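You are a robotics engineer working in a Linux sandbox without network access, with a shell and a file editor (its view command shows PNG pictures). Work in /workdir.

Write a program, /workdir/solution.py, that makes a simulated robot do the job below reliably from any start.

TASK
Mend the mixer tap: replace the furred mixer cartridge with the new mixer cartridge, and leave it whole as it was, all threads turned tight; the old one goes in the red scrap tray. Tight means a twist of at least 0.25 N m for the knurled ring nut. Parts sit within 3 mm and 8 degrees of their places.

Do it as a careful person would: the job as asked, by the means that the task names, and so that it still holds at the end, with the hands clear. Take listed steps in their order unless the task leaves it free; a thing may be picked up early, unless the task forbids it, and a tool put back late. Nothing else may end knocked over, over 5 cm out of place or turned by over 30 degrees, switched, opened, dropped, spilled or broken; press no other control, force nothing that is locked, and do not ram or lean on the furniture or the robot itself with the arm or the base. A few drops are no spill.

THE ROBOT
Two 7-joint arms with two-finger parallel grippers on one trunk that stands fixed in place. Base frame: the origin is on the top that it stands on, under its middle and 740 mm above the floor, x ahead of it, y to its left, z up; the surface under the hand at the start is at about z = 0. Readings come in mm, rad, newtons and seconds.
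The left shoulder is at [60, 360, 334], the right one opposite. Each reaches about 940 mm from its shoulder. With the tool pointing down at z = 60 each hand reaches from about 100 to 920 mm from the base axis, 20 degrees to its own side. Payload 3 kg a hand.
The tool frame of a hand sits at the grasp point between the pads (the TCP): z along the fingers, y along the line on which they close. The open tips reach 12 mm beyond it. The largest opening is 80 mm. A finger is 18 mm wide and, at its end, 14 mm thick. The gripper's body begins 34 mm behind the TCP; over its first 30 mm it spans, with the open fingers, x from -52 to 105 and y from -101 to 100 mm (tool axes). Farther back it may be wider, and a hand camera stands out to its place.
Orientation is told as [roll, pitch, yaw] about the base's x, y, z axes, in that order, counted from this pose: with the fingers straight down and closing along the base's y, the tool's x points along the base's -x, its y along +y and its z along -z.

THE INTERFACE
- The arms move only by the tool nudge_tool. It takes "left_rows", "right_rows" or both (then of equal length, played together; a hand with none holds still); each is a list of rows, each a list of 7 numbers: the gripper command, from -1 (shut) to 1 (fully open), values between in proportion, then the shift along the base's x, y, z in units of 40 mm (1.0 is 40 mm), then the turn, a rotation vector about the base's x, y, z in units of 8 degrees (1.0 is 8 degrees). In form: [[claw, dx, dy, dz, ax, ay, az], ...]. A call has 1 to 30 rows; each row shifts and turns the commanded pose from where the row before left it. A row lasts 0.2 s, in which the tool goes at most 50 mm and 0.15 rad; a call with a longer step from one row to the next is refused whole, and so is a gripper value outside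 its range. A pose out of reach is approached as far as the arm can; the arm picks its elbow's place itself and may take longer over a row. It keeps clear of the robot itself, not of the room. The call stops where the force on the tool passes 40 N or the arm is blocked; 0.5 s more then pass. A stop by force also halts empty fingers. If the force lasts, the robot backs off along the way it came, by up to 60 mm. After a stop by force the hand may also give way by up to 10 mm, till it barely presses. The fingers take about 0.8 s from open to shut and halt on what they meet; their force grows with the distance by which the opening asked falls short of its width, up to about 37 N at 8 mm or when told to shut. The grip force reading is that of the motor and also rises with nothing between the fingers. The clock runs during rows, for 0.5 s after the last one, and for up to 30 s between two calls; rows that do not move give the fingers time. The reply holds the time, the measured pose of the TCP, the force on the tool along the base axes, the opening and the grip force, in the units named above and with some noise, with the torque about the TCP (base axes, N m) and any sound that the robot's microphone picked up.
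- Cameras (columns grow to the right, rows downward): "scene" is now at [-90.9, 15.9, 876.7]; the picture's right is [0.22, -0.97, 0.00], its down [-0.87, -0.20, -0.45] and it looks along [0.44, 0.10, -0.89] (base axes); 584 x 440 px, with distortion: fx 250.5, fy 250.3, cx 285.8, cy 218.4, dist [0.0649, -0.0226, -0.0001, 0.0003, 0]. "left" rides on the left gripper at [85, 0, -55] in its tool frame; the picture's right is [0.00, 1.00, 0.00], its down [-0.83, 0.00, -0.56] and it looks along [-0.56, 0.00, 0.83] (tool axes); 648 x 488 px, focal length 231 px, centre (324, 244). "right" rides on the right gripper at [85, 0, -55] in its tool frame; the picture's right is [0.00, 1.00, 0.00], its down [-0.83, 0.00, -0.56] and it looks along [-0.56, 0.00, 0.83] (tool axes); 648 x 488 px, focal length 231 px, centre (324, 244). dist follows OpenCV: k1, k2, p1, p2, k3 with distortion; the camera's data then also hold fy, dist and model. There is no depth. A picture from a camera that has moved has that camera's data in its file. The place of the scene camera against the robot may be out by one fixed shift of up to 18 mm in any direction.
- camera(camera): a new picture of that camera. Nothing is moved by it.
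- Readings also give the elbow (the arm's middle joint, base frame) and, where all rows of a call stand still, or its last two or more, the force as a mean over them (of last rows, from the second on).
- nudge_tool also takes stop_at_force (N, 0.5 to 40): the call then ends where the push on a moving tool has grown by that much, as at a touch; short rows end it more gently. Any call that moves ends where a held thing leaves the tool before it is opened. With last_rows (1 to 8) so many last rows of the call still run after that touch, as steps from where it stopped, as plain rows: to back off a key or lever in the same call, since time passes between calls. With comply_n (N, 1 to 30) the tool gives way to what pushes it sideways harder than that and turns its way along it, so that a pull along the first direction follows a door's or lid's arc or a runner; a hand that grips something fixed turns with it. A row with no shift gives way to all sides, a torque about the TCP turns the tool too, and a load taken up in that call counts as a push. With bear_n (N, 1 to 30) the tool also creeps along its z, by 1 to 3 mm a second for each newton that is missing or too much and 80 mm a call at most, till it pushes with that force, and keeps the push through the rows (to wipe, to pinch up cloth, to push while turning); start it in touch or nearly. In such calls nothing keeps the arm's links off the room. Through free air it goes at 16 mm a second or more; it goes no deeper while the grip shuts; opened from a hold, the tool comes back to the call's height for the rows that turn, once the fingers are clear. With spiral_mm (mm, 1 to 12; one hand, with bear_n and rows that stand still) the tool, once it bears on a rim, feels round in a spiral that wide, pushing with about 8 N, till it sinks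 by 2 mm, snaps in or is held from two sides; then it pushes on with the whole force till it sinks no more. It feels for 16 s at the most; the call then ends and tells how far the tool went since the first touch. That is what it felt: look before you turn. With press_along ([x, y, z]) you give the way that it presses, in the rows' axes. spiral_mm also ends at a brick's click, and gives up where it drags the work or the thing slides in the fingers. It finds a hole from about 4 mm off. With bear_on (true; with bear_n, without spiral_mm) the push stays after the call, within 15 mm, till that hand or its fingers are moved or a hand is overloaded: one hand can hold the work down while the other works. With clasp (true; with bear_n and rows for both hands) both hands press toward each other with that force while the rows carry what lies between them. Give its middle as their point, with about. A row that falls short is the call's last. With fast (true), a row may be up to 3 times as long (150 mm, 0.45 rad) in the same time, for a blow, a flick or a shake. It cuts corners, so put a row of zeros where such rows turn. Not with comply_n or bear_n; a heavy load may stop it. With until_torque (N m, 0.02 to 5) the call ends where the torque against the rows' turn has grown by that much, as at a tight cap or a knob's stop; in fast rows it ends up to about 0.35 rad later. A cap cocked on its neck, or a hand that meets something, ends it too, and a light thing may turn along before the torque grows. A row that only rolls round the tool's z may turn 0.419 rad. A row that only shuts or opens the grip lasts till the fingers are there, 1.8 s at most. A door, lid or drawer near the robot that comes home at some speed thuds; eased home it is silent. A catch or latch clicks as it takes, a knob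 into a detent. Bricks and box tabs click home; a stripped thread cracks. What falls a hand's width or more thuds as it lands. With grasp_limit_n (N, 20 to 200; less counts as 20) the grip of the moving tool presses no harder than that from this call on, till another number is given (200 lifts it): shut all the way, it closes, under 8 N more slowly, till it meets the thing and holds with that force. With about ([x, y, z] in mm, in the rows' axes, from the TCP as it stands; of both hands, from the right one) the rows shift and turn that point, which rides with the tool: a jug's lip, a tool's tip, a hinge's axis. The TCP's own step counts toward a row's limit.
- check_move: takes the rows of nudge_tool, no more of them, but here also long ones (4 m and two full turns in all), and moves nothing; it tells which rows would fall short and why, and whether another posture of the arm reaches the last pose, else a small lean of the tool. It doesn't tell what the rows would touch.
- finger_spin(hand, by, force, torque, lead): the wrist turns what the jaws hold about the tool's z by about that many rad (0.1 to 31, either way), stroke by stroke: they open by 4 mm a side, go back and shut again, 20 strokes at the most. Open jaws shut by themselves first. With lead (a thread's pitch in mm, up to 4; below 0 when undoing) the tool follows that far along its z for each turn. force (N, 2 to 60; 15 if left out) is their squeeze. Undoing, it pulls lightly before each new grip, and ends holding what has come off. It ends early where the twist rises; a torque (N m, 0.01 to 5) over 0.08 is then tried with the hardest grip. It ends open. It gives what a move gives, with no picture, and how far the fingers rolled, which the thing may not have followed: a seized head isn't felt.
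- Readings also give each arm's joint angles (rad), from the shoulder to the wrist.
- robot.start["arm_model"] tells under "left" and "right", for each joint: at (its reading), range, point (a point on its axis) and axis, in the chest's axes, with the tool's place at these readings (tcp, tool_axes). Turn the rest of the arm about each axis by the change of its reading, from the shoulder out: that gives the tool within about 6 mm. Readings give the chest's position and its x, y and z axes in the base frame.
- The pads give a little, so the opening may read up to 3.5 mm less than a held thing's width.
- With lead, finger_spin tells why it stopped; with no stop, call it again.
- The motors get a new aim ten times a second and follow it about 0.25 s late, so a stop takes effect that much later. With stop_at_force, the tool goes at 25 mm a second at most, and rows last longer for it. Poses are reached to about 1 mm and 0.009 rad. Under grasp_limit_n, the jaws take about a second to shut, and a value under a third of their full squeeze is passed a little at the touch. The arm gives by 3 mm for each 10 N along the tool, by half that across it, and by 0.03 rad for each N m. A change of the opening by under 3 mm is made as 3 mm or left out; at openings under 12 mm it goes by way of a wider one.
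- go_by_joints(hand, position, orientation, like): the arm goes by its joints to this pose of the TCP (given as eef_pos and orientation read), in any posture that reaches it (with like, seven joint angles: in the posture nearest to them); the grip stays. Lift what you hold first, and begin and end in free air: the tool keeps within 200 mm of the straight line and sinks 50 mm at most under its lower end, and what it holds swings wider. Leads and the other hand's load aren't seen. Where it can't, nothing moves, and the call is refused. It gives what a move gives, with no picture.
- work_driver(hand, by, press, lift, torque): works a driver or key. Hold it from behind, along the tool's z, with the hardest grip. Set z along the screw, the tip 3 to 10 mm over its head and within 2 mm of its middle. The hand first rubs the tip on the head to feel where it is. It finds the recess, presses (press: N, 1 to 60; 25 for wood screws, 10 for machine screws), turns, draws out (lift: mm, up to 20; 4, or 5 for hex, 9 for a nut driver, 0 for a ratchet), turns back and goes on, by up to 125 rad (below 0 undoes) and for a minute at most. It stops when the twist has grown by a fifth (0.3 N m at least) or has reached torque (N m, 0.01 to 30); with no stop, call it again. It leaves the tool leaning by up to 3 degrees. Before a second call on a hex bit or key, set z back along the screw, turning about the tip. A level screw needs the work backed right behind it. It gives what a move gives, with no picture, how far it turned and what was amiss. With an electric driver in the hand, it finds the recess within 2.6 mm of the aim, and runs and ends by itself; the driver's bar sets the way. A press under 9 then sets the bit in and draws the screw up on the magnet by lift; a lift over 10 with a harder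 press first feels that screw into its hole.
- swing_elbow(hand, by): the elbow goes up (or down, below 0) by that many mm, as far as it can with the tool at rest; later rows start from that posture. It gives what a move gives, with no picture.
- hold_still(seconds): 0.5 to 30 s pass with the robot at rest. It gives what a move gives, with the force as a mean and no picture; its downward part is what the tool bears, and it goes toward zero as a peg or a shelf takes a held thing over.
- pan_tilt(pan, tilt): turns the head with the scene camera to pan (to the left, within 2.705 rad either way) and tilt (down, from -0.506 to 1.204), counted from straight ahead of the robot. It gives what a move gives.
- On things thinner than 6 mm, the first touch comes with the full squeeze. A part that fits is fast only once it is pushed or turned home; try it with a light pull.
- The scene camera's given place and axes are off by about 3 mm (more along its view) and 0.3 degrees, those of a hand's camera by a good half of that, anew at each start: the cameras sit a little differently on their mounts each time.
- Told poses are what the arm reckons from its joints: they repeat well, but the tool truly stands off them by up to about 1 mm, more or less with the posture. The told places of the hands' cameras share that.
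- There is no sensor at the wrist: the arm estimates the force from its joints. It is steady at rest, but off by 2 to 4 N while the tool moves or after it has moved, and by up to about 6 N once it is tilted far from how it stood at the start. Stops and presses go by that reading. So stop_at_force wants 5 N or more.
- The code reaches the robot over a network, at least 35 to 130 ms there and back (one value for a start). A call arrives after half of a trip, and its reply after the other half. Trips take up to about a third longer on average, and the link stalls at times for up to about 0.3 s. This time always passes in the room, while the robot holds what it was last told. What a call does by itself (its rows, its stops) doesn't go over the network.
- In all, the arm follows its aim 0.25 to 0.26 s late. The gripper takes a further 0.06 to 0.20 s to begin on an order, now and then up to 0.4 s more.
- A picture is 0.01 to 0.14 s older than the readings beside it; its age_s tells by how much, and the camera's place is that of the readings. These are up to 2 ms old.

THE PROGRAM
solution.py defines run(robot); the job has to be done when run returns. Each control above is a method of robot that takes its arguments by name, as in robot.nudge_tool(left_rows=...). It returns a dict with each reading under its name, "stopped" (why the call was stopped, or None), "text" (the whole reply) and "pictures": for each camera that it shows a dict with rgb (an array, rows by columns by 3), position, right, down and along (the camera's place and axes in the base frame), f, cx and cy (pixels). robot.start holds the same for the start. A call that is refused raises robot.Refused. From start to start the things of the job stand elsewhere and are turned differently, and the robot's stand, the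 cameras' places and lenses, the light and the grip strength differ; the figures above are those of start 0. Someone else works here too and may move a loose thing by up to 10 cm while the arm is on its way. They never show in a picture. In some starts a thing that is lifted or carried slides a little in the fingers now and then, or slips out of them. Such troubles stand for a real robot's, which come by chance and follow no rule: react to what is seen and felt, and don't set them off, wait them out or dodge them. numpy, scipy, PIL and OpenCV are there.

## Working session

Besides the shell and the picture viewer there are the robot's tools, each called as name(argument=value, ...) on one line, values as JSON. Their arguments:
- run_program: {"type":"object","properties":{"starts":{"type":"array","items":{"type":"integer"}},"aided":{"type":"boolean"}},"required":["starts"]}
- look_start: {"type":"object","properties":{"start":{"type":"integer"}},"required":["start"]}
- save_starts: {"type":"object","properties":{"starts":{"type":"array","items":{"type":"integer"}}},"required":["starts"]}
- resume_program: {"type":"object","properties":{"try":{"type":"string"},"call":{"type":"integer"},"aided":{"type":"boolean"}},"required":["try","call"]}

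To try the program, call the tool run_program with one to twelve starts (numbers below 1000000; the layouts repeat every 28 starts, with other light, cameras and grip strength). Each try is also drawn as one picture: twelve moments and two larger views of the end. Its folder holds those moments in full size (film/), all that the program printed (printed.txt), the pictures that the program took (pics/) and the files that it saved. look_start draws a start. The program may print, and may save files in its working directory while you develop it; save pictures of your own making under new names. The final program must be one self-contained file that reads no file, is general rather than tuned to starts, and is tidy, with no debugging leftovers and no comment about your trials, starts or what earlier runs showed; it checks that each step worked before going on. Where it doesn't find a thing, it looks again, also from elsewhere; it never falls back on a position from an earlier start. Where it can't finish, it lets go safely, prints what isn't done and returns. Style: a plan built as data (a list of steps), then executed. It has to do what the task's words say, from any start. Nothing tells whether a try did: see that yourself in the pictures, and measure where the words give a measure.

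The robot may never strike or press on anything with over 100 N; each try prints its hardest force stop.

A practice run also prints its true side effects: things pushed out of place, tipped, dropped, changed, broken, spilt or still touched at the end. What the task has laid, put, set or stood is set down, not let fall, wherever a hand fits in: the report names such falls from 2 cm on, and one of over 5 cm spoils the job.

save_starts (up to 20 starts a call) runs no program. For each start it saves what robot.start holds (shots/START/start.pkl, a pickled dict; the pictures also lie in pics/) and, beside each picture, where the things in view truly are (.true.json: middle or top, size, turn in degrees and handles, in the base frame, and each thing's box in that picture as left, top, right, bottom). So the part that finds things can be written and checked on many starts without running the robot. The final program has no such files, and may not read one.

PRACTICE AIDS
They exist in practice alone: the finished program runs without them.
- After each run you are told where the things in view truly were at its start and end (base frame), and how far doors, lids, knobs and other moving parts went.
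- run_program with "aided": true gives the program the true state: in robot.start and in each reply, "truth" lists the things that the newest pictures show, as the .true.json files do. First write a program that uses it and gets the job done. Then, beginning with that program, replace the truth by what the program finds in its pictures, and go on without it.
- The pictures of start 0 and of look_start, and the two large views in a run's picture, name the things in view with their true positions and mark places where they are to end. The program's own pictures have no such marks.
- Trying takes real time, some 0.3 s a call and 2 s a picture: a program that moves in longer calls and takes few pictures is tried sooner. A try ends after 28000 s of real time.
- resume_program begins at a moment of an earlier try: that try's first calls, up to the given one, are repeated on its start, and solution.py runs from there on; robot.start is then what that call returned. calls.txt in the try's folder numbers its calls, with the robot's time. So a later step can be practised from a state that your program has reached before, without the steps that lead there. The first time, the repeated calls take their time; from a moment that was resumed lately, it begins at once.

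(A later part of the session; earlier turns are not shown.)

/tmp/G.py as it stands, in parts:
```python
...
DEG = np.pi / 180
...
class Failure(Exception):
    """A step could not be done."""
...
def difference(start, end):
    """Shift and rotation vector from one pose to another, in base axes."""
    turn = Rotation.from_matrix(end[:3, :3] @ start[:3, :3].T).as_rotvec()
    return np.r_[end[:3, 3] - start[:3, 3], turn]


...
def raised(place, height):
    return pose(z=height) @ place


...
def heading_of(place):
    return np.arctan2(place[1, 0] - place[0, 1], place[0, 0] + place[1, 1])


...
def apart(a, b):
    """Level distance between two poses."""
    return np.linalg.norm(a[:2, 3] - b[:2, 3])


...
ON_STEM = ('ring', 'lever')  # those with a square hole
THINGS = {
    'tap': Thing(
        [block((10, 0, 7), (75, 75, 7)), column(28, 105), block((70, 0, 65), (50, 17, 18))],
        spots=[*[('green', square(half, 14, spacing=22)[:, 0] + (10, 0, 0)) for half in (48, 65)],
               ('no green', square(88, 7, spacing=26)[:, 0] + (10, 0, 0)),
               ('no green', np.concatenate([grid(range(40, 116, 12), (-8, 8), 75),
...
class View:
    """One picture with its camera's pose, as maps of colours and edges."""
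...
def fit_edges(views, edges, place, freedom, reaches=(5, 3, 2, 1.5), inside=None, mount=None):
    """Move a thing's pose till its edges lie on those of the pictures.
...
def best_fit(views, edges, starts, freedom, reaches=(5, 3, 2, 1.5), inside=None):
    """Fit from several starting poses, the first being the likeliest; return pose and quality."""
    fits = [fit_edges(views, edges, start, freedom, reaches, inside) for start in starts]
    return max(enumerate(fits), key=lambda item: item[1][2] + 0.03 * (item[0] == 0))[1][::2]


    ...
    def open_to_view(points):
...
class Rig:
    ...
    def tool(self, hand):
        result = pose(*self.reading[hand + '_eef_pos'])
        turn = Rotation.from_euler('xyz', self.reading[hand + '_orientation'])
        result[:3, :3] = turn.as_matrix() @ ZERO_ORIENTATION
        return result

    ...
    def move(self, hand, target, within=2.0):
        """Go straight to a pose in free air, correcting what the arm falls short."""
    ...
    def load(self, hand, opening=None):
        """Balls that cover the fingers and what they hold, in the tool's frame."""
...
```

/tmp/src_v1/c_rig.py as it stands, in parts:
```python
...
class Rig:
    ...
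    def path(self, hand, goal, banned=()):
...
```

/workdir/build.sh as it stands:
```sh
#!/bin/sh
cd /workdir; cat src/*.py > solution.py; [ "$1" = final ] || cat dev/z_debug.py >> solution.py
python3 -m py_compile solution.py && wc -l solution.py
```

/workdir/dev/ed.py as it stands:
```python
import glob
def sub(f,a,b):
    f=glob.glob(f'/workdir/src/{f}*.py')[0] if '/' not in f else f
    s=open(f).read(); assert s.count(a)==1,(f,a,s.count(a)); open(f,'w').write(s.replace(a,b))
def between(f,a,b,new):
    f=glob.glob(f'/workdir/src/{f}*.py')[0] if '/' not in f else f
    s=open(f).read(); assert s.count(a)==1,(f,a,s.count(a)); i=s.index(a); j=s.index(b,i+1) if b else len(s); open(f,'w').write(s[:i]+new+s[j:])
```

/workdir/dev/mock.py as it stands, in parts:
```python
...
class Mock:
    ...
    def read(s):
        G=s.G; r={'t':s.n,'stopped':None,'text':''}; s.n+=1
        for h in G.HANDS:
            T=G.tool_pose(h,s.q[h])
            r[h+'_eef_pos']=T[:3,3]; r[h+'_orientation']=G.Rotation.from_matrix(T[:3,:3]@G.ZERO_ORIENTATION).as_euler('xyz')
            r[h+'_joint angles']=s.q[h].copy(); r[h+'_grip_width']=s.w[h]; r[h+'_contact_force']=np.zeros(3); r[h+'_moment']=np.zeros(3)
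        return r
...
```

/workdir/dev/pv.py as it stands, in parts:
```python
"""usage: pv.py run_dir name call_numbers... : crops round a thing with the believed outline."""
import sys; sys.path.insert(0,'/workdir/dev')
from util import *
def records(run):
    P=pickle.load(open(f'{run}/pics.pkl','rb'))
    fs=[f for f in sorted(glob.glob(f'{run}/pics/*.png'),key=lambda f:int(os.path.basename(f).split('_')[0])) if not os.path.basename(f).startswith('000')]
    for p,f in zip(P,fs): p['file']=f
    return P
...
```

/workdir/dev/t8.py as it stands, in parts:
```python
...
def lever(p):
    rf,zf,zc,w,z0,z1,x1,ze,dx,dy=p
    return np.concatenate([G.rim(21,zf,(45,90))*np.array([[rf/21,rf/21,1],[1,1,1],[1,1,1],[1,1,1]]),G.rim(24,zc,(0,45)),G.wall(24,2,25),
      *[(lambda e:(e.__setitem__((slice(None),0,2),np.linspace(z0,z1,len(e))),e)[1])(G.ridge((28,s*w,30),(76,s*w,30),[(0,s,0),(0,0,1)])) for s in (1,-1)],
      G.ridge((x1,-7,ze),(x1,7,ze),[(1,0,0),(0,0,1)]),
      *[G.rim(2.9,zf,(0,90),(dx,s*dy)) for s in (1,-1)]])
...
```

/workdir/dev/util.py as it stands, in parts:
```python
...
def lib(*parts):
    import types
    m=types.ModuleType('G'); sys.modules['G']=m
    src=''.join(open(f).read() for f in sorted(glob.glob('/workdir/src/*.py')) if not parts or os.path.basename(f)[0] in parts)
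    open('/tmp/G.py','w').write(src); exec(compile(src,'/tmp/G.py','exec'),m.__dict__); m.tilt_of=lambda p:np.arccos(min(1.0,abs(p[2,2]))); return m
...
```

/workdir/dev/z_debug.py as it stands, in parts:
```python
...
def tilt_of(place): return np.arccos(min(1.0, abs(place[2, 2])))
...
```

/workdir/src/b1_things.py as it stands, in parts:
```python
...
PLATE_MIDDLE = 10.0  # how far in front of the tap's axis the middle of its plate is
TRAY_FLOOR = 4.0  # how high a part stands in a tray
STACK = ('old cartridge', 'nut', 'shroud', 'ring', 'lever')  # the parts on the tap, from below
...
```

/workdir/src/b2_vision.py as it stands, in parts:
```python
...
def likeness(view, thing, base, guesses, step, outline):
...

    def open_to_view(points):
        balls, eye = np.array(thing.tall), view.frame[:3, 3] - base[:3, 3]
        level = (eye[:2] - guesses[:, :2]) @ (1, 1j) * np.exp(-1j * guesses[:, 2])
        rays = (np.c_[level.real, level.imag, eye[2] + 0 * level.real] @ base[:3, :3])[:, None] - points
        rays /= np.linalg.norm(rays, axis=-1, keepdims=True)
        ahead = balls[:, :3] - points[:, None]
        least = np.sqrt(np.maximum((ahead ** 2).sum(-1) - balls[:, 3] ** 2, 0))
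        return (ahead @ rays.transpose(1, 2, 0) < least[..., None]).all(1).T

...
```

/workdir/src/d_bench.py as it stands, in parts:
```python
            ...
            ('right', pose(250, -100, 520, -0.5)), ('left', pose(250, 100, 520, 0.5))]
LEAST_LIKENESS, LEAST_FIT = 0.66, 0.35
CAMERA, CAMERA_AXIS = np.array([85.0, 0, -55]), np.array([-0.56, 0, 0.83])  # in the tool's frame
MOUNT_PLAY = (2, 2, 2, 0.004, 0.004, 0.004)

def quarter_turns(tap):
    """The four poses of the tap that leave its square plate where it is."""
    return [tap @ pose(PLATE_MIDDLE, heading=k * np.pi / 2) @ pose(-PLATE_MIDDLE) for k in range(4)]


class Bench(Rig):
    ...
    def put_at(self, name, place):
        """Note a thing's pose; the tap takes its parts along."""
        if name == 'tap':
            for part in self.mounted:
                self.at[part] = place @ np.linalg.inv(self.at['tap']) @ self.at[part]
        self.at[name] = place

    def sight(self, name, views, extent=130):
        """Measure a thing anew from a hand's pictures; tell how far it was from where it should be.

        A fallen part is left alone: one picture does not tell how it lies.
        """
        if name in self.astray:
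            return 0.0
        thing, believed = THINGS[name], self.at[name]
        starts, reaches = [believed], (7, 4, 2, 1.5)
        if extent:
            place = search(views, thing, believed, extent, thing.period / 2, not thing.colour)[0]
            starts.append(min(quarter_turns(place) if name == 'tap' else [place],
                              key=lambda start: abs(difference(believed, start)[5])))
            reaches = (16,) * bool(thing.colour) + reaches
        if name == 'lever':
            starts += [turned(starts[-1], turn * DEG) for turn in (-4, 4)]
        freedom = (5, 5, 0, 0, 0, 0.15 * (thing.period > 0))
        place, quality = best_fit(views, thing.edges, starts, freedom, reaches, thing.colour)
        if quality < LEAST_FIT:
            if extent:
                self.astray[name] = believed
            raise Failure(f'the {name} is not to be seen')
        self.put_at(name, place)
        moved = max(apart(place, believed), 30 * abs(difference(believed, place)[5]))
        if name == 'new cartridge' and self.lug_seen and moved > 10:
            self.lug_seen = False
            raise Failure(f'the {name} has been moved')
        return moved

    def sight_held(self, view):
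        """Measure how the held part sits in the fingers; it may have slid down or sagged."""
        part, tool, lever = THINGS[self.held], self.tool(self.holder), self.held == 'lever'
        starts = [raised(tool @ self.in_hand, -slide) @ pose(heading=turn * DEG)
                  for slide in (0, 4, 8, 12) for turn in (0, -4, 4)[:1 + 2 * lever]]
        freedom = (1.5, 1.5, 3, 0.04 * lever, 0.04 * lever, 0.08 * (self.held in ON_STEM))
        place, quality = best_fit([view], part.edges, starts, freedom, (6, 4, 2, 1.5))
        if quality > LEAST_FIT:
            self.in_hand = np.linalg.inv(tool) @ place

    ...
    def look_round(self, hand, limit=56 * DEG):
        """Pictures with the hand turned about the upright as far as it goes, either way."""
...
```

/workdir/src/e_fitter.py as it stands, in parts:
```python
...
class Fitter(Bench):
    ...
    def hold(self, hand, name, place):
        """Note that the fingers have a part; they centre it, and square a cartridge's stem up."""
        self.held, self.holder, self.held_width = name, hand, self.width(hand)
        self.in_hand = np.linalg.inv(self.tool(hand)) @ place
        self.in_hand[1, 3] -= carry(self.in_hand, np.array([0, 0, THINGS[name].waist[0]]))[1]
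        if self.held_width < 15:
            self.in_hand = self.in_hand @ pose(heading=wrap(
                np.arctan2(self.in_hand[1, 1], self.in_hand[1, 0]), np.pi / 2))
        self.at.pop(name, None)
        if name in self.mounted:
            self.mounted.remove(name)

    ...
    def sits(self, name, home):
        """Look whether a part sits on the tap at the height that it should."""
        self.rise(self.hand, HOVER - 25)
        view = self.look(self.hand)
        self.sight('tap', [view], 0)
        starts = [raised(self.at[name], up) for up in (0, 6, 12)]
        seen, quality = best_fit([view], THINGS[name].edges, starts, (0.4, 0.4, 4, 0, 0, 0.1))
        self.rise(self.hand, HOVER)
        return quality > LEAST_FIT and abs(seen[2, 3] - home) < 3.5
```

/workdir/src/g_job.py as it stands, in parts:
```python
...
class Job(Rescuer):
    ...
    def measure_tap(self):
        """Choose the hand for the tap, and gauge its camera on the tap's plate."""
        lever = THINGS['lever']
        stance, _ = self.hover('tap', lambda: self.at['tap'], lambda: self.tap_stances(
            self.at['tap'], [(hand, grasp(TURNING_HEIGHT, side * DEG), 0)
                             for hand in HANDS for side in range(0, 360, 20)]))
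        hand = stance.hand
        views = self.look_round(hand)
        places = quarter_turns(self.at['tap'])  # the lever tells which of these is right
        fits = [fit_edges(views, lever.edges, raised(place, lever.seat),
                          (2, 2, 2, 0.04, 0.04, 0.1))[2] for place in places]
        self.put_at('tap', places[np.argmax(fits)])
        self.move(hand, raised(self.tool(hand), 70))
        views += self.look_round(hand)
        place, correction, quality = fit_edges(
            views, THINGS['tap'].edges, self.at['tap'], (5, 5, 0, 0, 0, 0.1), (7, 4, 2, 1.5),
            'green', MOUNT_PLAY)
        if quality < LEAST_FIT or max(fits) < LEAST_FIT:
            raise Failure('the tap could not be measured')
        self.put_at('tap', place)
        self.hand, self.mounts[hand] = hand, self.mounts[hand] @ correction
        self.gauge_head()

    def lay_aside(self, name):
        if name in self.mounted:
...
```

```bash
cd /workdir; cat > /tmp/e1.py <<'E'
import sys; sys.path.insert(0,'/workdir/dev')
from ed import *
sub('d_',"""        freedom = (1.5, 1.5, 3, 0.04 * lever, 0.04 * lever, 0.08 * (self.held in ON_STEM))
""","""        may_turn = part.period > 0 and self.held_width > STEM_GRIP
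        freedom = (1.5, 1.5, 3, 0.04 * lever, 0.04 * lever, 0.08 * may_turn)
""")
sub('e_',"self.held_width < 15:","self.held_width < STEM_GRIP:")
sub('b1',"""TRAY_FLOOR = 4.0""","""STEM_GRIP = 15.0  # fingers that are nearer together than this hold a cartridge by its stem
TRAY_FLOOR = 4.0""")
sub('e_',"""        return quality > LEAST_FIT and abs(seen[2, 3] - home) < 3.5
""","""        straight = name != 'lever' or abs(difference(seen, self.at['tap'])[5]) < 4.5 * DEG
        return quality > LEAST_FIT and abs(seen[2, 3] - home) < 3.5 and straight
""")
sub('e_','''"""Look whether a part sits on the tap at the height that it should."""''','''"""Look whether a part sits on the tap at its height, and the lever over the spout."""''')
E
python /tmp/e1.py; cat > /tmp/h2.py <<'E'
import sys; sys.path.insert(0,'/workdir/dev')
from pv import *
G=lib()
for r in sorted(glob.glob('/workdir/runs/03[3-9]*')):
    if not os.path.exists(r+'/pics.pkl'): continue
    for p in records(r):
        if p['held'] and 'cart' in p['held'] and 'file' in p and p['cam']!='scene' and np.linalg.norm(p['in_hand'][:3,3])<60:
            v=G.View(load(p['file']),p['mount']); pl=p['tool']@p['in_hand']
            f,q=G.best_fit([v],G.THINGS[p['held']].edges,[G.raised(pl,-s) for s in (0,4,8)],(1.5,1.5,3,0,0,.08),(6,4,2,1.5))
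            T={t['name']:t for t in p['truth'] or []}; t=T.get({'new':'new mixer cartridge','old':'furred mixer cartridge'}[p['held'][:3]])
            print(r[-11:],p['n'],p['held'],f'tilt {G.tilt_of(pl)/G.DEG:.0f} believed {G.heading_of(pl)/G.DEG:.1f} fit {G.heading_of(f)/G.DEG:.1f} q{q:.2f}',t and t['yaw']-90)
E
OMP_NUM_THREADS=1 python /tmp/h2.py; echo; cat runs/039*/log.txt runs/036*/log.txt | grep -E "^      fit .* 0.0 h.* 0.0 h|^    sight " | grep -B1 "^    sight" | grep -o "q0\.[0-4].*" | sort | uniq -c
```

```text
/034_start7 246 new cartridge tilt 0 believed -177.9 fit -177.6 q0.59 -178.0
/034_start7 248 new cartridge tilt 0 believed -178.3 fit -178.3 q0.54 -179.0
/035_start0 396 old cartridge tilt 0 believed 179.8 fit -179.6 q0.54 4.0
036_start16 251 new cartridge tilt 0 believed -150.1 fit -151.0 q0.83 -149.0
/036_start2 304 new cartridge tilt 0 believed -168.9 fit -168.4 q0.64 -166.0
/036_start2 307 new cartridge tilt 0 believed -168.9 fit -167.7 q0.68 -166.0
/036_start5 246 new cartridge tilt 0 believed -169.7 fit -173.8 q0.71 -169.0
/036_start5 248 new cartridge tilt 0 believed -169.8 fit -169.5 q0.73 -170.0
/036_start8 329 new cartridge tilt 0 believed -165.7 fit -162.9 q0.74 -162.0
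/036_start8 331 new cartridge tilt 0 believed -165.7 fit -162.7 q0.77 -162.0
039_start28 244 new cartridge tilt 0 believed -165.2 fit -164.4 q0.81 None
039_start28 247 new cartridge tilt 0 believed -164.7 fit -163.6 q0.82 None
039_start29 332 new cartridge tilt 0 believed 151.5 fit 148.1 q0.70 None
039_start29 334 new cartridge tilt 0 believed 151.6 fit 151.0 q0.68 None
039_start35 234 new cartridge tilt 0 believed -178.5 fit 178.9 q0.65 None
039_start35 236 new cartridge tilt 0 believed -178.5 fit 177.8 q0.65 None
039_start42 279 new cartridge tilt 44 believed -150.2 fit -149.8 q0.35 None
039_start42 322 new cartridge tilt 0 believed 90.2 fit 85.7 q0.41 None
039_start54 278 new cartridge tilt 0 believed 176.6 fit 174.9 q0.68 None
039_start54 280 new cartridge tilt 0 believed 176.5 fit 176.0 q0.67 None

      2 q0.00 
      2 q0.06 
      1 q0.18 
      1 q0.19 
      1 q0.26 
      2 q0.27 
      2 q0.29 
      1 q0.31 
      2 q0.32 
      2 q0.33 
      2 q0.35 
      2 q0.37 
      3 q0.38 
      1 q0.39 
      1 q0.40 
      2 q0.41 
      5 q0.42 
      1 q0.43 
      2 q0.44 
      3 q0.47 
      5 q0.48 
      6 q0.49 
```

```bash
cd /workdir; cat > /tmp/e1.py <<'E'
import sys; sys.path.insert(0,'/workdir/dev')
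from ed import *
sub('d_',"""        may_turn = part.period > 0 and self.held_width > STEM_GRIP
        freedom = (1.5, 1.5, 3, 0.04 * lever, 0.04 * lever, 0.08 * may_turn)
""","""        freedom = (1.5, 1.5, 3, 0.04 * lever, 0.04 * lever, 0.08 * (self.held in ON_STEM))
""")
sub('e_',"self.held_width < STEM_GRIP:","self.held_width < 15:")
sub('b1',"""STEM_GRIP = 15.0  # fingers that are nearer together than this hold a cartridge by its stem
""","")
sub('d_',"""LEAST_LIKENESS, LEAST_FIT = 0.66, 0.35
""","""LEAST_LIKENESS, LEAST_FIT = 0.66, 0.35
LEAST_BORDER = 0.25  # the fit of a coloured outline, much of which may be hidden
""")
sub('d_',"""        if quality < LEAST_FIT:
            if extent:""","""        if quality < (LEAST_BORDER if thing.colour else LEAST_FIT):
            if extent:""")
sub('g_',"if quality < LEAST_FIT or max(fits)","if quality < LEAST_BORDER or max(fits)")
E
python /tmp/e1.py; for r in runs/03[5-9]*; do echo $r $(sed -n '/measure the tap/,/take the lever/p' $r/log.txt | grep "fit" | tail -5 | grep -o " q[0-9.]*" | tr -d '\n') '|' $(grep -A14 ">> sits" $r/log.txt | grep -A1 "^    sight" | grep -o " q[0-9.]*" | tr -d '\n'); done
```

```text
runs/035_start0 q0.57 q0.19 q0.23 q0.16 q0.61 |
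runs/035_start11 q0.71 q0.16 q0.22 q0.18 q0.66 |
runs/035_start16 q0.52 q0.20 q0.24 q0.24 q0.63 |
runs/035_start17 q0.14 q0.17 q0.39 q0.16 q0.68 |
runs/035_start18 q0.47 q0.15 q0.14 q0.09 q0.53 |
runs/035_start22 q0.17 q0.16 q0.48 q0.16 q0.66 |
runs/035_start3 q0.73 q0.18 q0.19 q0.16 q0.67 |
runs/035_start4 q0.40 q0.12 q0.16 q0.13 q0.66 |
runs/036_start10 q0.58 q0.19 q0.23 q0.17 q0.57 |
runs/036_start12 q0.54 q0.19 q0.17 q0.14 q0.59 |
runs/036_start16 q0.54 q0.22 q0.23 q0.20 q0.62 |
runs/036_start17 q0.19 q0.21 q0.37 q0.19 q0.65 |
runs/036_start2 q0.44 q0.13 q0.16 q0.16 q0.68 |
runs/036_start20 q0.18 q0.16 q0.65 q0.17 q0.66 |
runs/036_start22 q0.17 q0.19 q0.47 q0.16 q0.66 |
runs/036_start3 q0.66 q0.16 q0.16 q0.16 q0.66 |
runs/036_start4 q0.42 q0.11 q0.16 q0.14 q0.62 |
runs/036_start5 q0.56 q0.12 q0.17 q0.16 q0.65 |
runs/036_start6 q0.58 q0.13 q0.17 q0.14 q0.75 |
runs/036_start8 q0.72 q0.14 q0.19 q0.15 q0.74 |
runs/037_start10 |
runs/038_start10 |
runs/039_start28 q0.39 q0.16 q0.25 q0.16 q0.73 | q0.66 q0.65 q0.77 q0.69 q0.60 q0.68
runs/039_start29 q0.79 q0.16 q0.24 q0.17 q0.69 | q0.60 q0.71 q0.67 q0.75 q0.72 q0.60
runs/039_start35 q0.54 q0.13 q0.15 q0.13 q0.72 | q0.55 q0.61 q0.64 q0.62 q0.65 q0.70
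runs/039_start37 q0.53 q0.14 q0.23 q0.18 q0.63 | q0.70 q0.74 q0.83 q0.81 q0.71 q0.68
runs/039_start39 q0.66 q0.14 q0.17 q0.14 q0.59 | q0.57 q0.74 q0.78 q0.74 q0.72 q0.66
runs/039_start41 q0.64 q0.16 q0.22 q0.17 q0.73 | q0.70 q0.76 q0.81 q0.82 q0.66 q0.66
runs/039_start42 q0.76 q0.12 q0.16 q0.11 q0.76 | q0.55 q0.62 q0.74 q0.53 q0.55 q0.60
runs/039_start46 q0.63 q0.18 q0.20 q0.13 q0.65 | q0.59 q0.74 q0.74 q0.79 q0.77 q0.62
runs/039_start47 q0.78 q0.16 q0.18 q0.13 q0.61 | q0.69 q0.67 q0.78 q0.79 q0.77 q0.53
runs/039_start49 q0.59 q0.19 q0.24 q0.20 q0.76 | q0.73 q0.73 q0.80 q0.82 q0.70 q0.63
runs/039_start54 q0.45 q0.13 q0.18 q0.17 q0.69 | q0.73 q0.64 q0.78 q0.64 q0.74 q0.58
runs/039_start55 q0.43 q0.15 q0.16 q0.21 q0.68 | q0.56 q0.55 q0.57 q0.50 q0.66 q0.56sed: can't read runs/038_start10/log.txt: No such file or directory
grep: runs/038_start10/log.txt: No such file or directory
```

```bash
cd /workdir; cat > /tmp/e1.py <<'E'
import sys; sys.path.insert(0,'/workdir/dev')
from ed import *
between('g_',"""        places = quarter_turns(self.at['tap'])""","""        self.hand, self.mounts[hand] =""","""        self.move(hand, raised(self.tool(hand), 70))
        views += self.look_round(hand)
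        plate, correction, quality = fit_edges(
            views, THINGS['tap'].edges, self.at['tap'], (5, 5, 0, 0, 0, 0.1), (7, 4, 2, 1.5),
            'green', MOUNT_PLAY)
        places = quarter_turns(plate)  # the lever tells which of these is right
        fits = [fit_edges(views, lever.edges, raised(place, lever.seat),
                          (2, 2, 2, 0.04, 0.04, 0.1))[2] for place in places]
        if quality < LEAST_FIT or max(fits) < LEAST_FIT:
            raise Failure('the tap could not be measured')
        self.put_at('tap', places[np.argmax(fits)])
""")
sub('b2',"""        rays = (np.c_[level.real, level.imag, eye[2] + 0 * level.real] @ base[:3, :3])[:, None] - points
""","""        eyes = np.c_[level.real, level.imag, eye[2] + 0 * level.real] @ base[:3, :3]
        rays = eyes[:, None] - points
""")
sub('b2',"""    def open_to_view(points):
""","""    def open_to_view(points):
        \"\"\"For each guess, which of its points the thing does not hide itself.\"\"\"
""")
E
python /tmp/e1.py; sed -n '/def measure_tap/,/def lay_aside/p' src/g_job.py; cat > /tmp/h3.py <<'E'
import sys; sys.path.insert(0,'/workdir/dev')
from pv import *
G=lib(); lever=G.THINGS['lever']
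for r in sorted(glob.glob('/workdir/runs/03[5-9]*')):
    if not os.path.exists(r+'/pics.pkl'): continue
    P=[p for p in records(r) if 'file' in p]
    k=[i for i,p in enumerate(P) if not np.allclose(p['mount'],np.eye(4)) and p['cam']!='scene']
    if not k or k[0]<6: continue
    Q=P[k[0]-6:k[0]]; views=[G.View(load(p['file']),p['mount']) for p in Q]
    plate,c,q=G.fit_edges(views,G.THINGS['tap'].edges,Q[0]['at']['tap'],(5,5,0,0,0,.1),(7,4,2,1.5),'green',G.MOUNT_PLAY)
    fits=[G.fit_edges(views,lever.edges,G.raised(pl,lever.seat),(2,2,2,.04,.04,.1))[2] for pl in G.quarter_turns(plate)]
    print(r[-11:],round(q,2),np.round(fits,2),G.apart(G.quarter_turns(plate)[np.argmax(fits)],P[k[0]]['at']['tap']).round(2))
E
OMP_NUM_THREADS=1 python /tmp/h3.py
```

```text
    def measure_tap(self):
        """Choose the hand for the tap, and gauge its camera on the tap's plate."""
        lever = THINGS['lever']
        stance, _ = self.hover('tap', lambda: self.at['tap'], lambda: self.tap_stances(
            self.at['tap'], [(hand, grasp(TURNING_HEIGHT, side * DEG), 0)
                             for hand in HANDS for side in range(0, 360, 20)]))
        hand = stance.hand
        views = self.look_round(hand)
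        self.move(hand, raised(self.tool(hand), 70))
        views += self.look_round(hand)
        plate, correction, quality = fit_edges(
            views, THINGS['tap'].edges, self.at['tap'], (5, 5, 0, 0, 0, 0.1), (7, 4, 2, 1.5),
            'green', MOUNT_PLAY)
        places = quarter_turns(plate)  # the lever tells which of these is right
        fits = [fit_edges(views, lever.edges, raised(place, lever.seat),
                          (2, 2, 2, 0.04, 0.04, 0.1))[2] for place in places]
        if quality < LEAST_FIT or max(fits) < LEAST_FIT:
            raise Failure('the tap could not be measured')
        self.put_at('tap', places[np.argmax(fits)])
        self.hand, self.mounts[hand] = hand, self.mounts[hand] @ correction
        self.gauge_head()

    def lay_aside(self, name):
/035_start0 0.61 [0.74 0.19 0.25 0.19] 0.0
035_start11 0.66 [0.75 0.15 0.24 0.19] 0.0
035_start16 0.63 [0.84 0.23 0.25 0.24] 0.0
035_start17 0.68 [0.18 0.17 0.77 0.16] 0.0
035_start18 0.53 [0.43 0.14 0.15 0.1 ] 0.0
035_start22 0.66 [0.19 0.15 0.71 0.14] 0.0
/035_start3 0.67 [0.77 0.16 0.21 0.17] 0.0
/035_start4 0.66 [0.72 0.12 0.17 0.13] 0.0
036_start10 0.57 [0.75 0.18 0.25 0.17] 0.0
036_start12 0.59 [0.75 0.18 0.2  0.17] 0.0
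036_start16 0.62 [0.76 0.2  0.24 0.22] 0.0
036_start17 0.65 [0.23 0.19 0.74 0.16] 0.0
/036_start2 0.68 [0.65 0.13 0.15 0.15] 0.0
036_start20 0.66 [0.21 0.16 0.64 0.18] 0.0
036_start22 0.66 [0.19 0.17 0.73 0.14] 0.0
/036_start3 0.66 [0.79 0.15 0.18 0.18] 0.0
/036_start4 0.62 [0.7  0.12 0.15 0.12] 0.0
/036_start5 0.65 [0.75 0.14 0.19 0.15] 0.0
/036_start6 0.75 [0.81 0.15 0.22 0.16] 0.0
/036_start8 0.74 [0.7  0.14 0.17 0.14] 0.0
039_start28 0.73 [0.82 0.14 0.22 0.15] 0.0
039_start29 0.69 [0.78 0.15 0.22 0.18] 0.0
039_start35 0.72 [0.75 0.12 0.17 0.14] 0.0
039_start37 0.63 [0.75 0.15 0.24 0.19] 0.0
039_start39 0.59 [0.69 0.14 0.18 0.13] 0.0
039_start41 0.73 [0.86 0.17 0.23 0.18] 0.0
039_start42 0.76 [0.69 0.14 0.18 0.12] 0.0
039_start46 0.65 [0.74 0.17 0.21 0.13] 0.0
039_start47 0.61 [0.75 0.15 0.17 0.13] 0.0
039_start49 0.76 [0.83 0.2  0.26 0.21] 0.0
039_start54 0.69 [0.83 0.13 0.18 0.16] 0.0
039_start55 0.68 [0.63 0.14 0.18 0.17] 0.0
```

```bash
cd /workdir; grep -E "=====|ERR tap" runs/035_start18/log.txt | cut -c1-110; sed -n '/measure the tap/,/take the lever/p' runs/035_start18/log.txt | cut -c1-180
```

```text
===== find the things on the table
===== measure the tap
    sight [72.0 -124.1 0.0 h-37.3 t0.0] moved 6.3 ERR tap: 1.7 3.0 0.0 0.7 tilt 0 0.6s
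===== take the lever off
    sight [72.1 -125.7 0.0 h-37.4 t0.0] moved 0.3 ERR tap: 1.8 1.4 0.0 0.6 tilt 0 0.4s
    sight [72.3 -125.9 0.0 h-37.5 t0.0] moved 0.3 ERR tap: 2.0 1.2 0.0 0.5 tilt 0 0.2s
===== take the stop ring off
    sight [72.2 -126.3 0.0 h-38.2 t0.0] moved 0.4 ERR tap: 1.9 0.8 0.0 -0.2 tilt 0 0.5s
    sight [72.6 -126.3 0.0 h-38.1 t0.0] moved 0.3 ERR tap: 2.2 0.7 0.0 -0.1 tilt 0 0.1s
===== take the shroud off
    sight [72.2 -126.4 0.0 h-38.2 t0.0] moved 0.4 ERR tap: 1.9 0.7 0.0 -0.2 tilt 0 0.6s
    sight [72.8 -126.2 0.0 h-38.1 t0.0] moved 0.6 ERR tap: 2.5 0.9 0.0 -0.1 tilt 0 0.2s
===== unscrew the ring nut
    sight [70.8 -125.6 0.0 h-38.4 t0.0] moved 2.1 ERR tap: 0.4 1.5 0.0 -0.4 tilt 0 0.4s
    sight [71.0 -125.2 0.0 h-38.4 t0.0] moved 0.4 ERR tap: 0.7 1.9 0.0 -0.4 tilt 0 0.1s
    sight [70.6 -124.5 0.0 h-38.7 t0.0] moved 0.8 ERR tap: -0.0 2.2 0.0 0.3 tilt 0 0.5s
    sight [70.9 -124.3 0.0 h-38.8 t0.0] moved 0.3 ERR tap: 0.2 2.4 0.0 0.2 tilt 0 0.1s
    sight [69.8 -121.3 0.0 h-40.1 t0.0] moved 3.1 ERR tap: -0.1 2.0 0.0 -0.1 tilt 0 0.4s
    sight [69.9 -121.3 0.0 h-40.1 t0.0] moved 0.0 ERR tap: -0.1 2.0 0.0 -0.1 tilt 0 0.1s
===== put the furred cartridge in the scrap tray
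    sight [69.6 -121.2 0.0 h-40.0 t0.0] moved 0.3 ERR tap: -0.4 2.1 0.0 -0.0 tilt 0 0.6s
    sight [69.5 -121.4 0.0 h-40.2 t0.0] moved 0.2 ERR tap: -0.4 1.9 0.0 -0.2 tilt 0 0.1s
===== find the lug of the new cartridge
===== put the new cartridge in
    sight [69.0 -123.0 0.0 h-40.2 t0.0] moved 1.7 ERR tap: -0.9 0.3 0.0 -0.2 tilt 0 0.6s
    sight [70.8 -124.3 0.0 h-40.1 t0.0] moved 2.2 ERR tap: 0.8 -1.0 0.0 -0.1 tilt 0 0.2s
    sight [69.5 -122.9 0.0 h-40.0 t0.0] moved 1.9 ERR tap: -0.5 0.4 0.0 0.0 tilt 0 0.2s
===== put the ring nut on
    sight [69.0 -121.9 0.0 h-40.0 t0.0] moved 1.1 ERR tap: -0.9 1.4 0.0 -0.0 tilt 0 0.5s
    sight [69.0 -121.7 0.0 h-40.0 t0.0] moved 0.2 ERR tap: -0.9 1.6 0.0 -0.0 tilt 0 0.1s
    sight [68.6 -121.5 0.0 h-40.0 t0.0] moved 0.4 ERR tap: -1.3 1.8 0.0 -0.0 tilt 0 0.1s
===== tighten the ring nut
    sight [68.9 -121.4 0.0 h-40.0 t0.0] moved 0.3 ERR tap: -1.0 1.9 0.0 -0.0 tilt 0 0.6s
    sight [68.9 -121.5 0.0 h-40.0 t0.0] moved 0.1 ERR tap: -1.0 1.8 0.0 -0.0 tilt 0 0.1s
    sight [69.1 -121.6 0.0 h-40.0 t0.0] moved 0.2 ERR tap: -0.8 1.7 0.0 -0.0 tilt 0 0.5s
    sight [69.0 -121.5 0.0 h-40.0 t0.0] moved 0.1 ERR tap: -0.9 1.8 0.0 -0.0 tilt 0 0.1s
    sight [69.1 -121.4 0.0 h-40.0 t0.0] moved 0.2 ERR tap: -0.9 1.9 0.0 -0.0 tilt 0 0.5s
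    sight [69.0 -121.6 0.0 h-40.0 t0.0] moved 0.2 ERR tap: -0.9 1.7 0.0 -0.0 tilt 0 0.1s
    sight [69.5 -120.9 0.0 h-40.1 t0.0] moved 0.9 ERR tap: -0.4 2.4 0.0 -0.1 tilt 0 0.1s
===== put the shroud on
    sight [71.0 -121.6 0.0 h-40.0 t0.0] moved 1.6 ERR tap: 1.0 1.7 0.0 -0.0 tilt 0 0.4s
    sight [71.3 -121.9 0.0 h-39.9 t0.0] moved 0.5 ERR tap: 1.4 1.4 0.0 0.1 tilt 0 0.1s
    sight [71.1 -121.8 0.0 h-39.9 t0.0] moved 0.2 ERR tap: 1.2 1.5 0.0 0.1 tilt 0 0.2s
===== put the stop ring on
    sight [71.0 -121.9 0.0 h-39.9 t0.0] moved 0.2 ERR tap: 1.0 1.4 0.0 0.1 tilt 0 0.4s
    sight [71.3 -121.9 0.0 h-39.9 t0.0] moved 0.3 ERR tap: 1.3 1.5 0.0 0.1 tilt 0 0.1s
    sight [71.0 -122.0 0.0 h-40.0 t0.0] moved 0.3 ERR tap: 1.0 1.3 0.0 -0.0 tilt 0 0.1s
===== put the lever on
    sight [71.1 -121.9 0.0 h-39.9 t0.0] moved 0.2 ERR tap: 1.2 1.4 0.0 0.1 tilt 0 0.6s
    sight [71.0 -121.7 0.0 h-39.4 t0.0] moved 0.3 ERR tap: 1.1 1.6 0.0 0.6 tilt 0 0.1s
    sight [71.0 -121.6 0.0 h-39.3 t0.0] moved 0.2 ERR tap: 1.0 1.8 0.0 0.7 tilt 0 0.2s
===== take the hands away
===== measure the tap
#8 go_by l  -> t21.2 p[ 61.5 746.9 725.1] o[-1.38  6.3  36.33] F[-0.7 -1.2  0.6] M-0.17 w79.9 q[-1.63 -0.13  0.09  1.11 -0.07  2.24 -0.95] 
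#9 go_by l  -> t23.6 p[501.6 652.9 486.5] o[-13.58  13.52 -60.22] F[-0.1 -0.8 -1.3] M-0.07 w79.9 q[-1.13  0.09  0.68  1.56 -0.27  1.77 -1.49] 
#10 go_by l  -> t24.8 p[599.6 437.1 383.3] o[ -18.51    9.   -104.91] F[-0.4  0.3 -1.9] M-0.07 w79.9 q[-0.84  0.18  0.85  1.75 -0.36  1.57 -1.73] 
#11 go_by l  -> t26.1 p[568.7 186.8 299.6] o[ -18.39    2.41 -150.17] F[-1.3  1.1  0.1] M0.0 w79.9 q[-0.6   0.27  1.08  1.94 -0.44  1.36 -1.96] 
#12 go_by l  -> t28.0 p[  64.7 -123.3  215.5] o[ -0.23  -0.17 100.38] F[ 0.6 -0.3  0.4] M0.0 w79.9 q[-0.02  0.51  1.6   2.38 -0.67  0.9  -2.49] 
    get_to True left side -40 lean 0 merit 10 at [65.8 -123.8 0.0 h-39.6 t0.0] 0.1s
#14 PIC left tap(70,-127,0,h-38,t0) new c(-118,-176,4,h-57,t0) lever(71,-128,134,h-38,t3) shrou(71,-127,93,h-38,t0) scrap(230,84,0,h-69,t0) grey (-118,-175,0,h-57,t0) leafl(-162,77
      search [67.0 -127.8 0.0 h-38.9 t0.0] s0.78
      fit [65.8 -123.8 0.0 h-39.6 t0.0] -> [72.0 -124.1 0.0 h-37.3 t0.0] q0.37 
      fit [67.0 -127.8 0.0 h-38.9 t0.0] -> [72.1 -124.1 0.0 h-37.3 t0.0] q0.38 
    sight [72.0 -124.1 0.0 h-37.3 t0.0] moved 6.3 ERR tap: 1.7 3.0 0.0 0.7 tilt 0 0.6s
#15 nudge l g80 d[0. 0. 0.] r[  0.  -0. -56.] n7  -> t30.7 p[  64.9 -123.5  215.1] o[-0.11  0.   44.4 ] F[ 0.  -1.6  0.7] M0.02 w79.9  
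#16 PIC left tap(70,-127,0,h-38,t0) new c(-118,-176,4,h-57,t0) lever(71,-128,134,h-38,t3) shrou(71,-127,93,h-38,t0) scrap(230,84,0,h-69,t0) grey (-118,-175,0,h-57,t0) leafl(-162,77
#17 nudge l g80 d[-0.12  0.12  0.24] r[  0.13  -0.06 111.98] n14  -> t34.2 p[  65.2 -123.3  215.1] o[  0.11  -0.11 156.59] F[ 0.4 -1.1  0.6] M-0.1 w79.9  
#18 PIC left tap(70,-127,0,h-38,t0) new c(-118,-176,4,h-57,t0) lever(71,-128,134,h-38,t3) shrou(71,-127,93,h-38,t0) scrap(230,84,0,h-69,t0) grey (-118,-175,0,h-57,t0) leafl(-162,77
#19 nudge l g80 d[-0.3   0.    0.24] r[  0.16  -0.15 -56.21] n8  -> t36.5 p[  64.8 -123.3  215.9] o[  0.    -0.11 100.1 ] F[-1.   0.3 -0.3] M-0.16 w79.9  
#20 PIC left tap(70,-127,0,h-38,t0) new c(-118,-176,4,h-57,t0) lever(71,-128,134,h-38,t3) shrou(71,-127,93,h-38,t0) scrap(230,84,0,h-69,t0) grey (-118,-175,0,h-57,t0) leafl(-162,77
      fit [72.0 -124.1 132.0 h-37.3 t0.0] -> [71.3 -125.7 133.1 h-38.0 t1.5] q0.47 
      fit [73.9 -138.1 132.0 h52.7 t0.0] -> [73.7 -138.2 132.4 h53.8 t3.0] q0.15 
      fit [87.9 -136.2 132.0 h142.7 t0.0] -> [87.6 -135.6 131.9 h142.6 t2.5] q0.14 
      fit [86.0 -122.2 132.0 h-127.3 t0.0] -> [87.1 -124.0 133.7 h-128.7 t2.4] q0.09 
#21 nudge l g80 d[ 0.  0. 70.] r[0. 0. 0.] n4  -> t39.7 p[  65.4 -122.6  285.1] o[  0.    -0.11 100.32] F[-1.3 -0.2 -1.2] M-0.13 w79.9  
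#22 nudge l g80 d[0. 0. 0.] r[  0.   0. -56.] n7  -> t41.8 p[  65.1 -123.1  285.1] o[-0.17  0.   43.89] F[-1.  -2.5  1.5] M0.01 w79.9  
#23 PIC left tap(70,-127,0,h-38,t0) new c(-118,-176,4,h-57,t0) lever(71,-128,134,h-38,t3) shrou(71,-127,93,h-38,t0) scrap(230,84,0,h-69,t0) grey (-118,-175,0,h-57,t0) leafl(-162,77
#24 nudge l g80 d[0.18 0.3  0.  ] r[  0.06   0.13 112.44] n15  -> t45.5 p[  64.9 -123.3  285.4] o[ -0.11  -0.11 156.76] F[-0.9 -0.2  1. ] M-0.03 w79.9  
#25 PIC left tap(70,-127,0,h-38,t0) new c(-118,-176,4,h-57,t0) lever(71,-128,134,h-38,t3) shrou(71,-127,93,h-38,t0) scrap(230,84,0,h-69,t0) grey (-118,-175,0,h-57,t0) leafl(-162,77
#26 nudge l g80 d[ 0.3   0.42 -0.18] r[ -0.04   0.06 -56.44] n8  -> t47.8 p[  65.2 -122.5  285.1] o[-0.17 -0.11 99.92] F[-0.1 -2.1 -0.6] M-0.21 w79.9  
#27 PIC left tap(70,-127,0,h-38,t0) new c(-118,-176,4,h-57,t0) lever(71,-128,134,h-38,t3) shrou(71,-127,93,h-38,t0) scrap(230,84,0,h-69,t0) grey (-118,-175,0,h-57,t0) leafl(-162,77
      fit [72.0 -124.1 0.0 h-37.3 t0.0] -> [72.0 -126.0 0.0 h-37.8 t0.0] q0.53 [-0.31 -0.97 -3.68 -0.21  0.11  0.1 ]
===== take the lever off
```

```bash
cd /workdir; ./build.sh final; python dev/unused.py; awk 'length>100' solution.py; ./build.sh; python -c "import ast;ast.parse(open('solution.py').read())"
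```

```text
2065 solution.py
undefined set()
2162 solution.py
```

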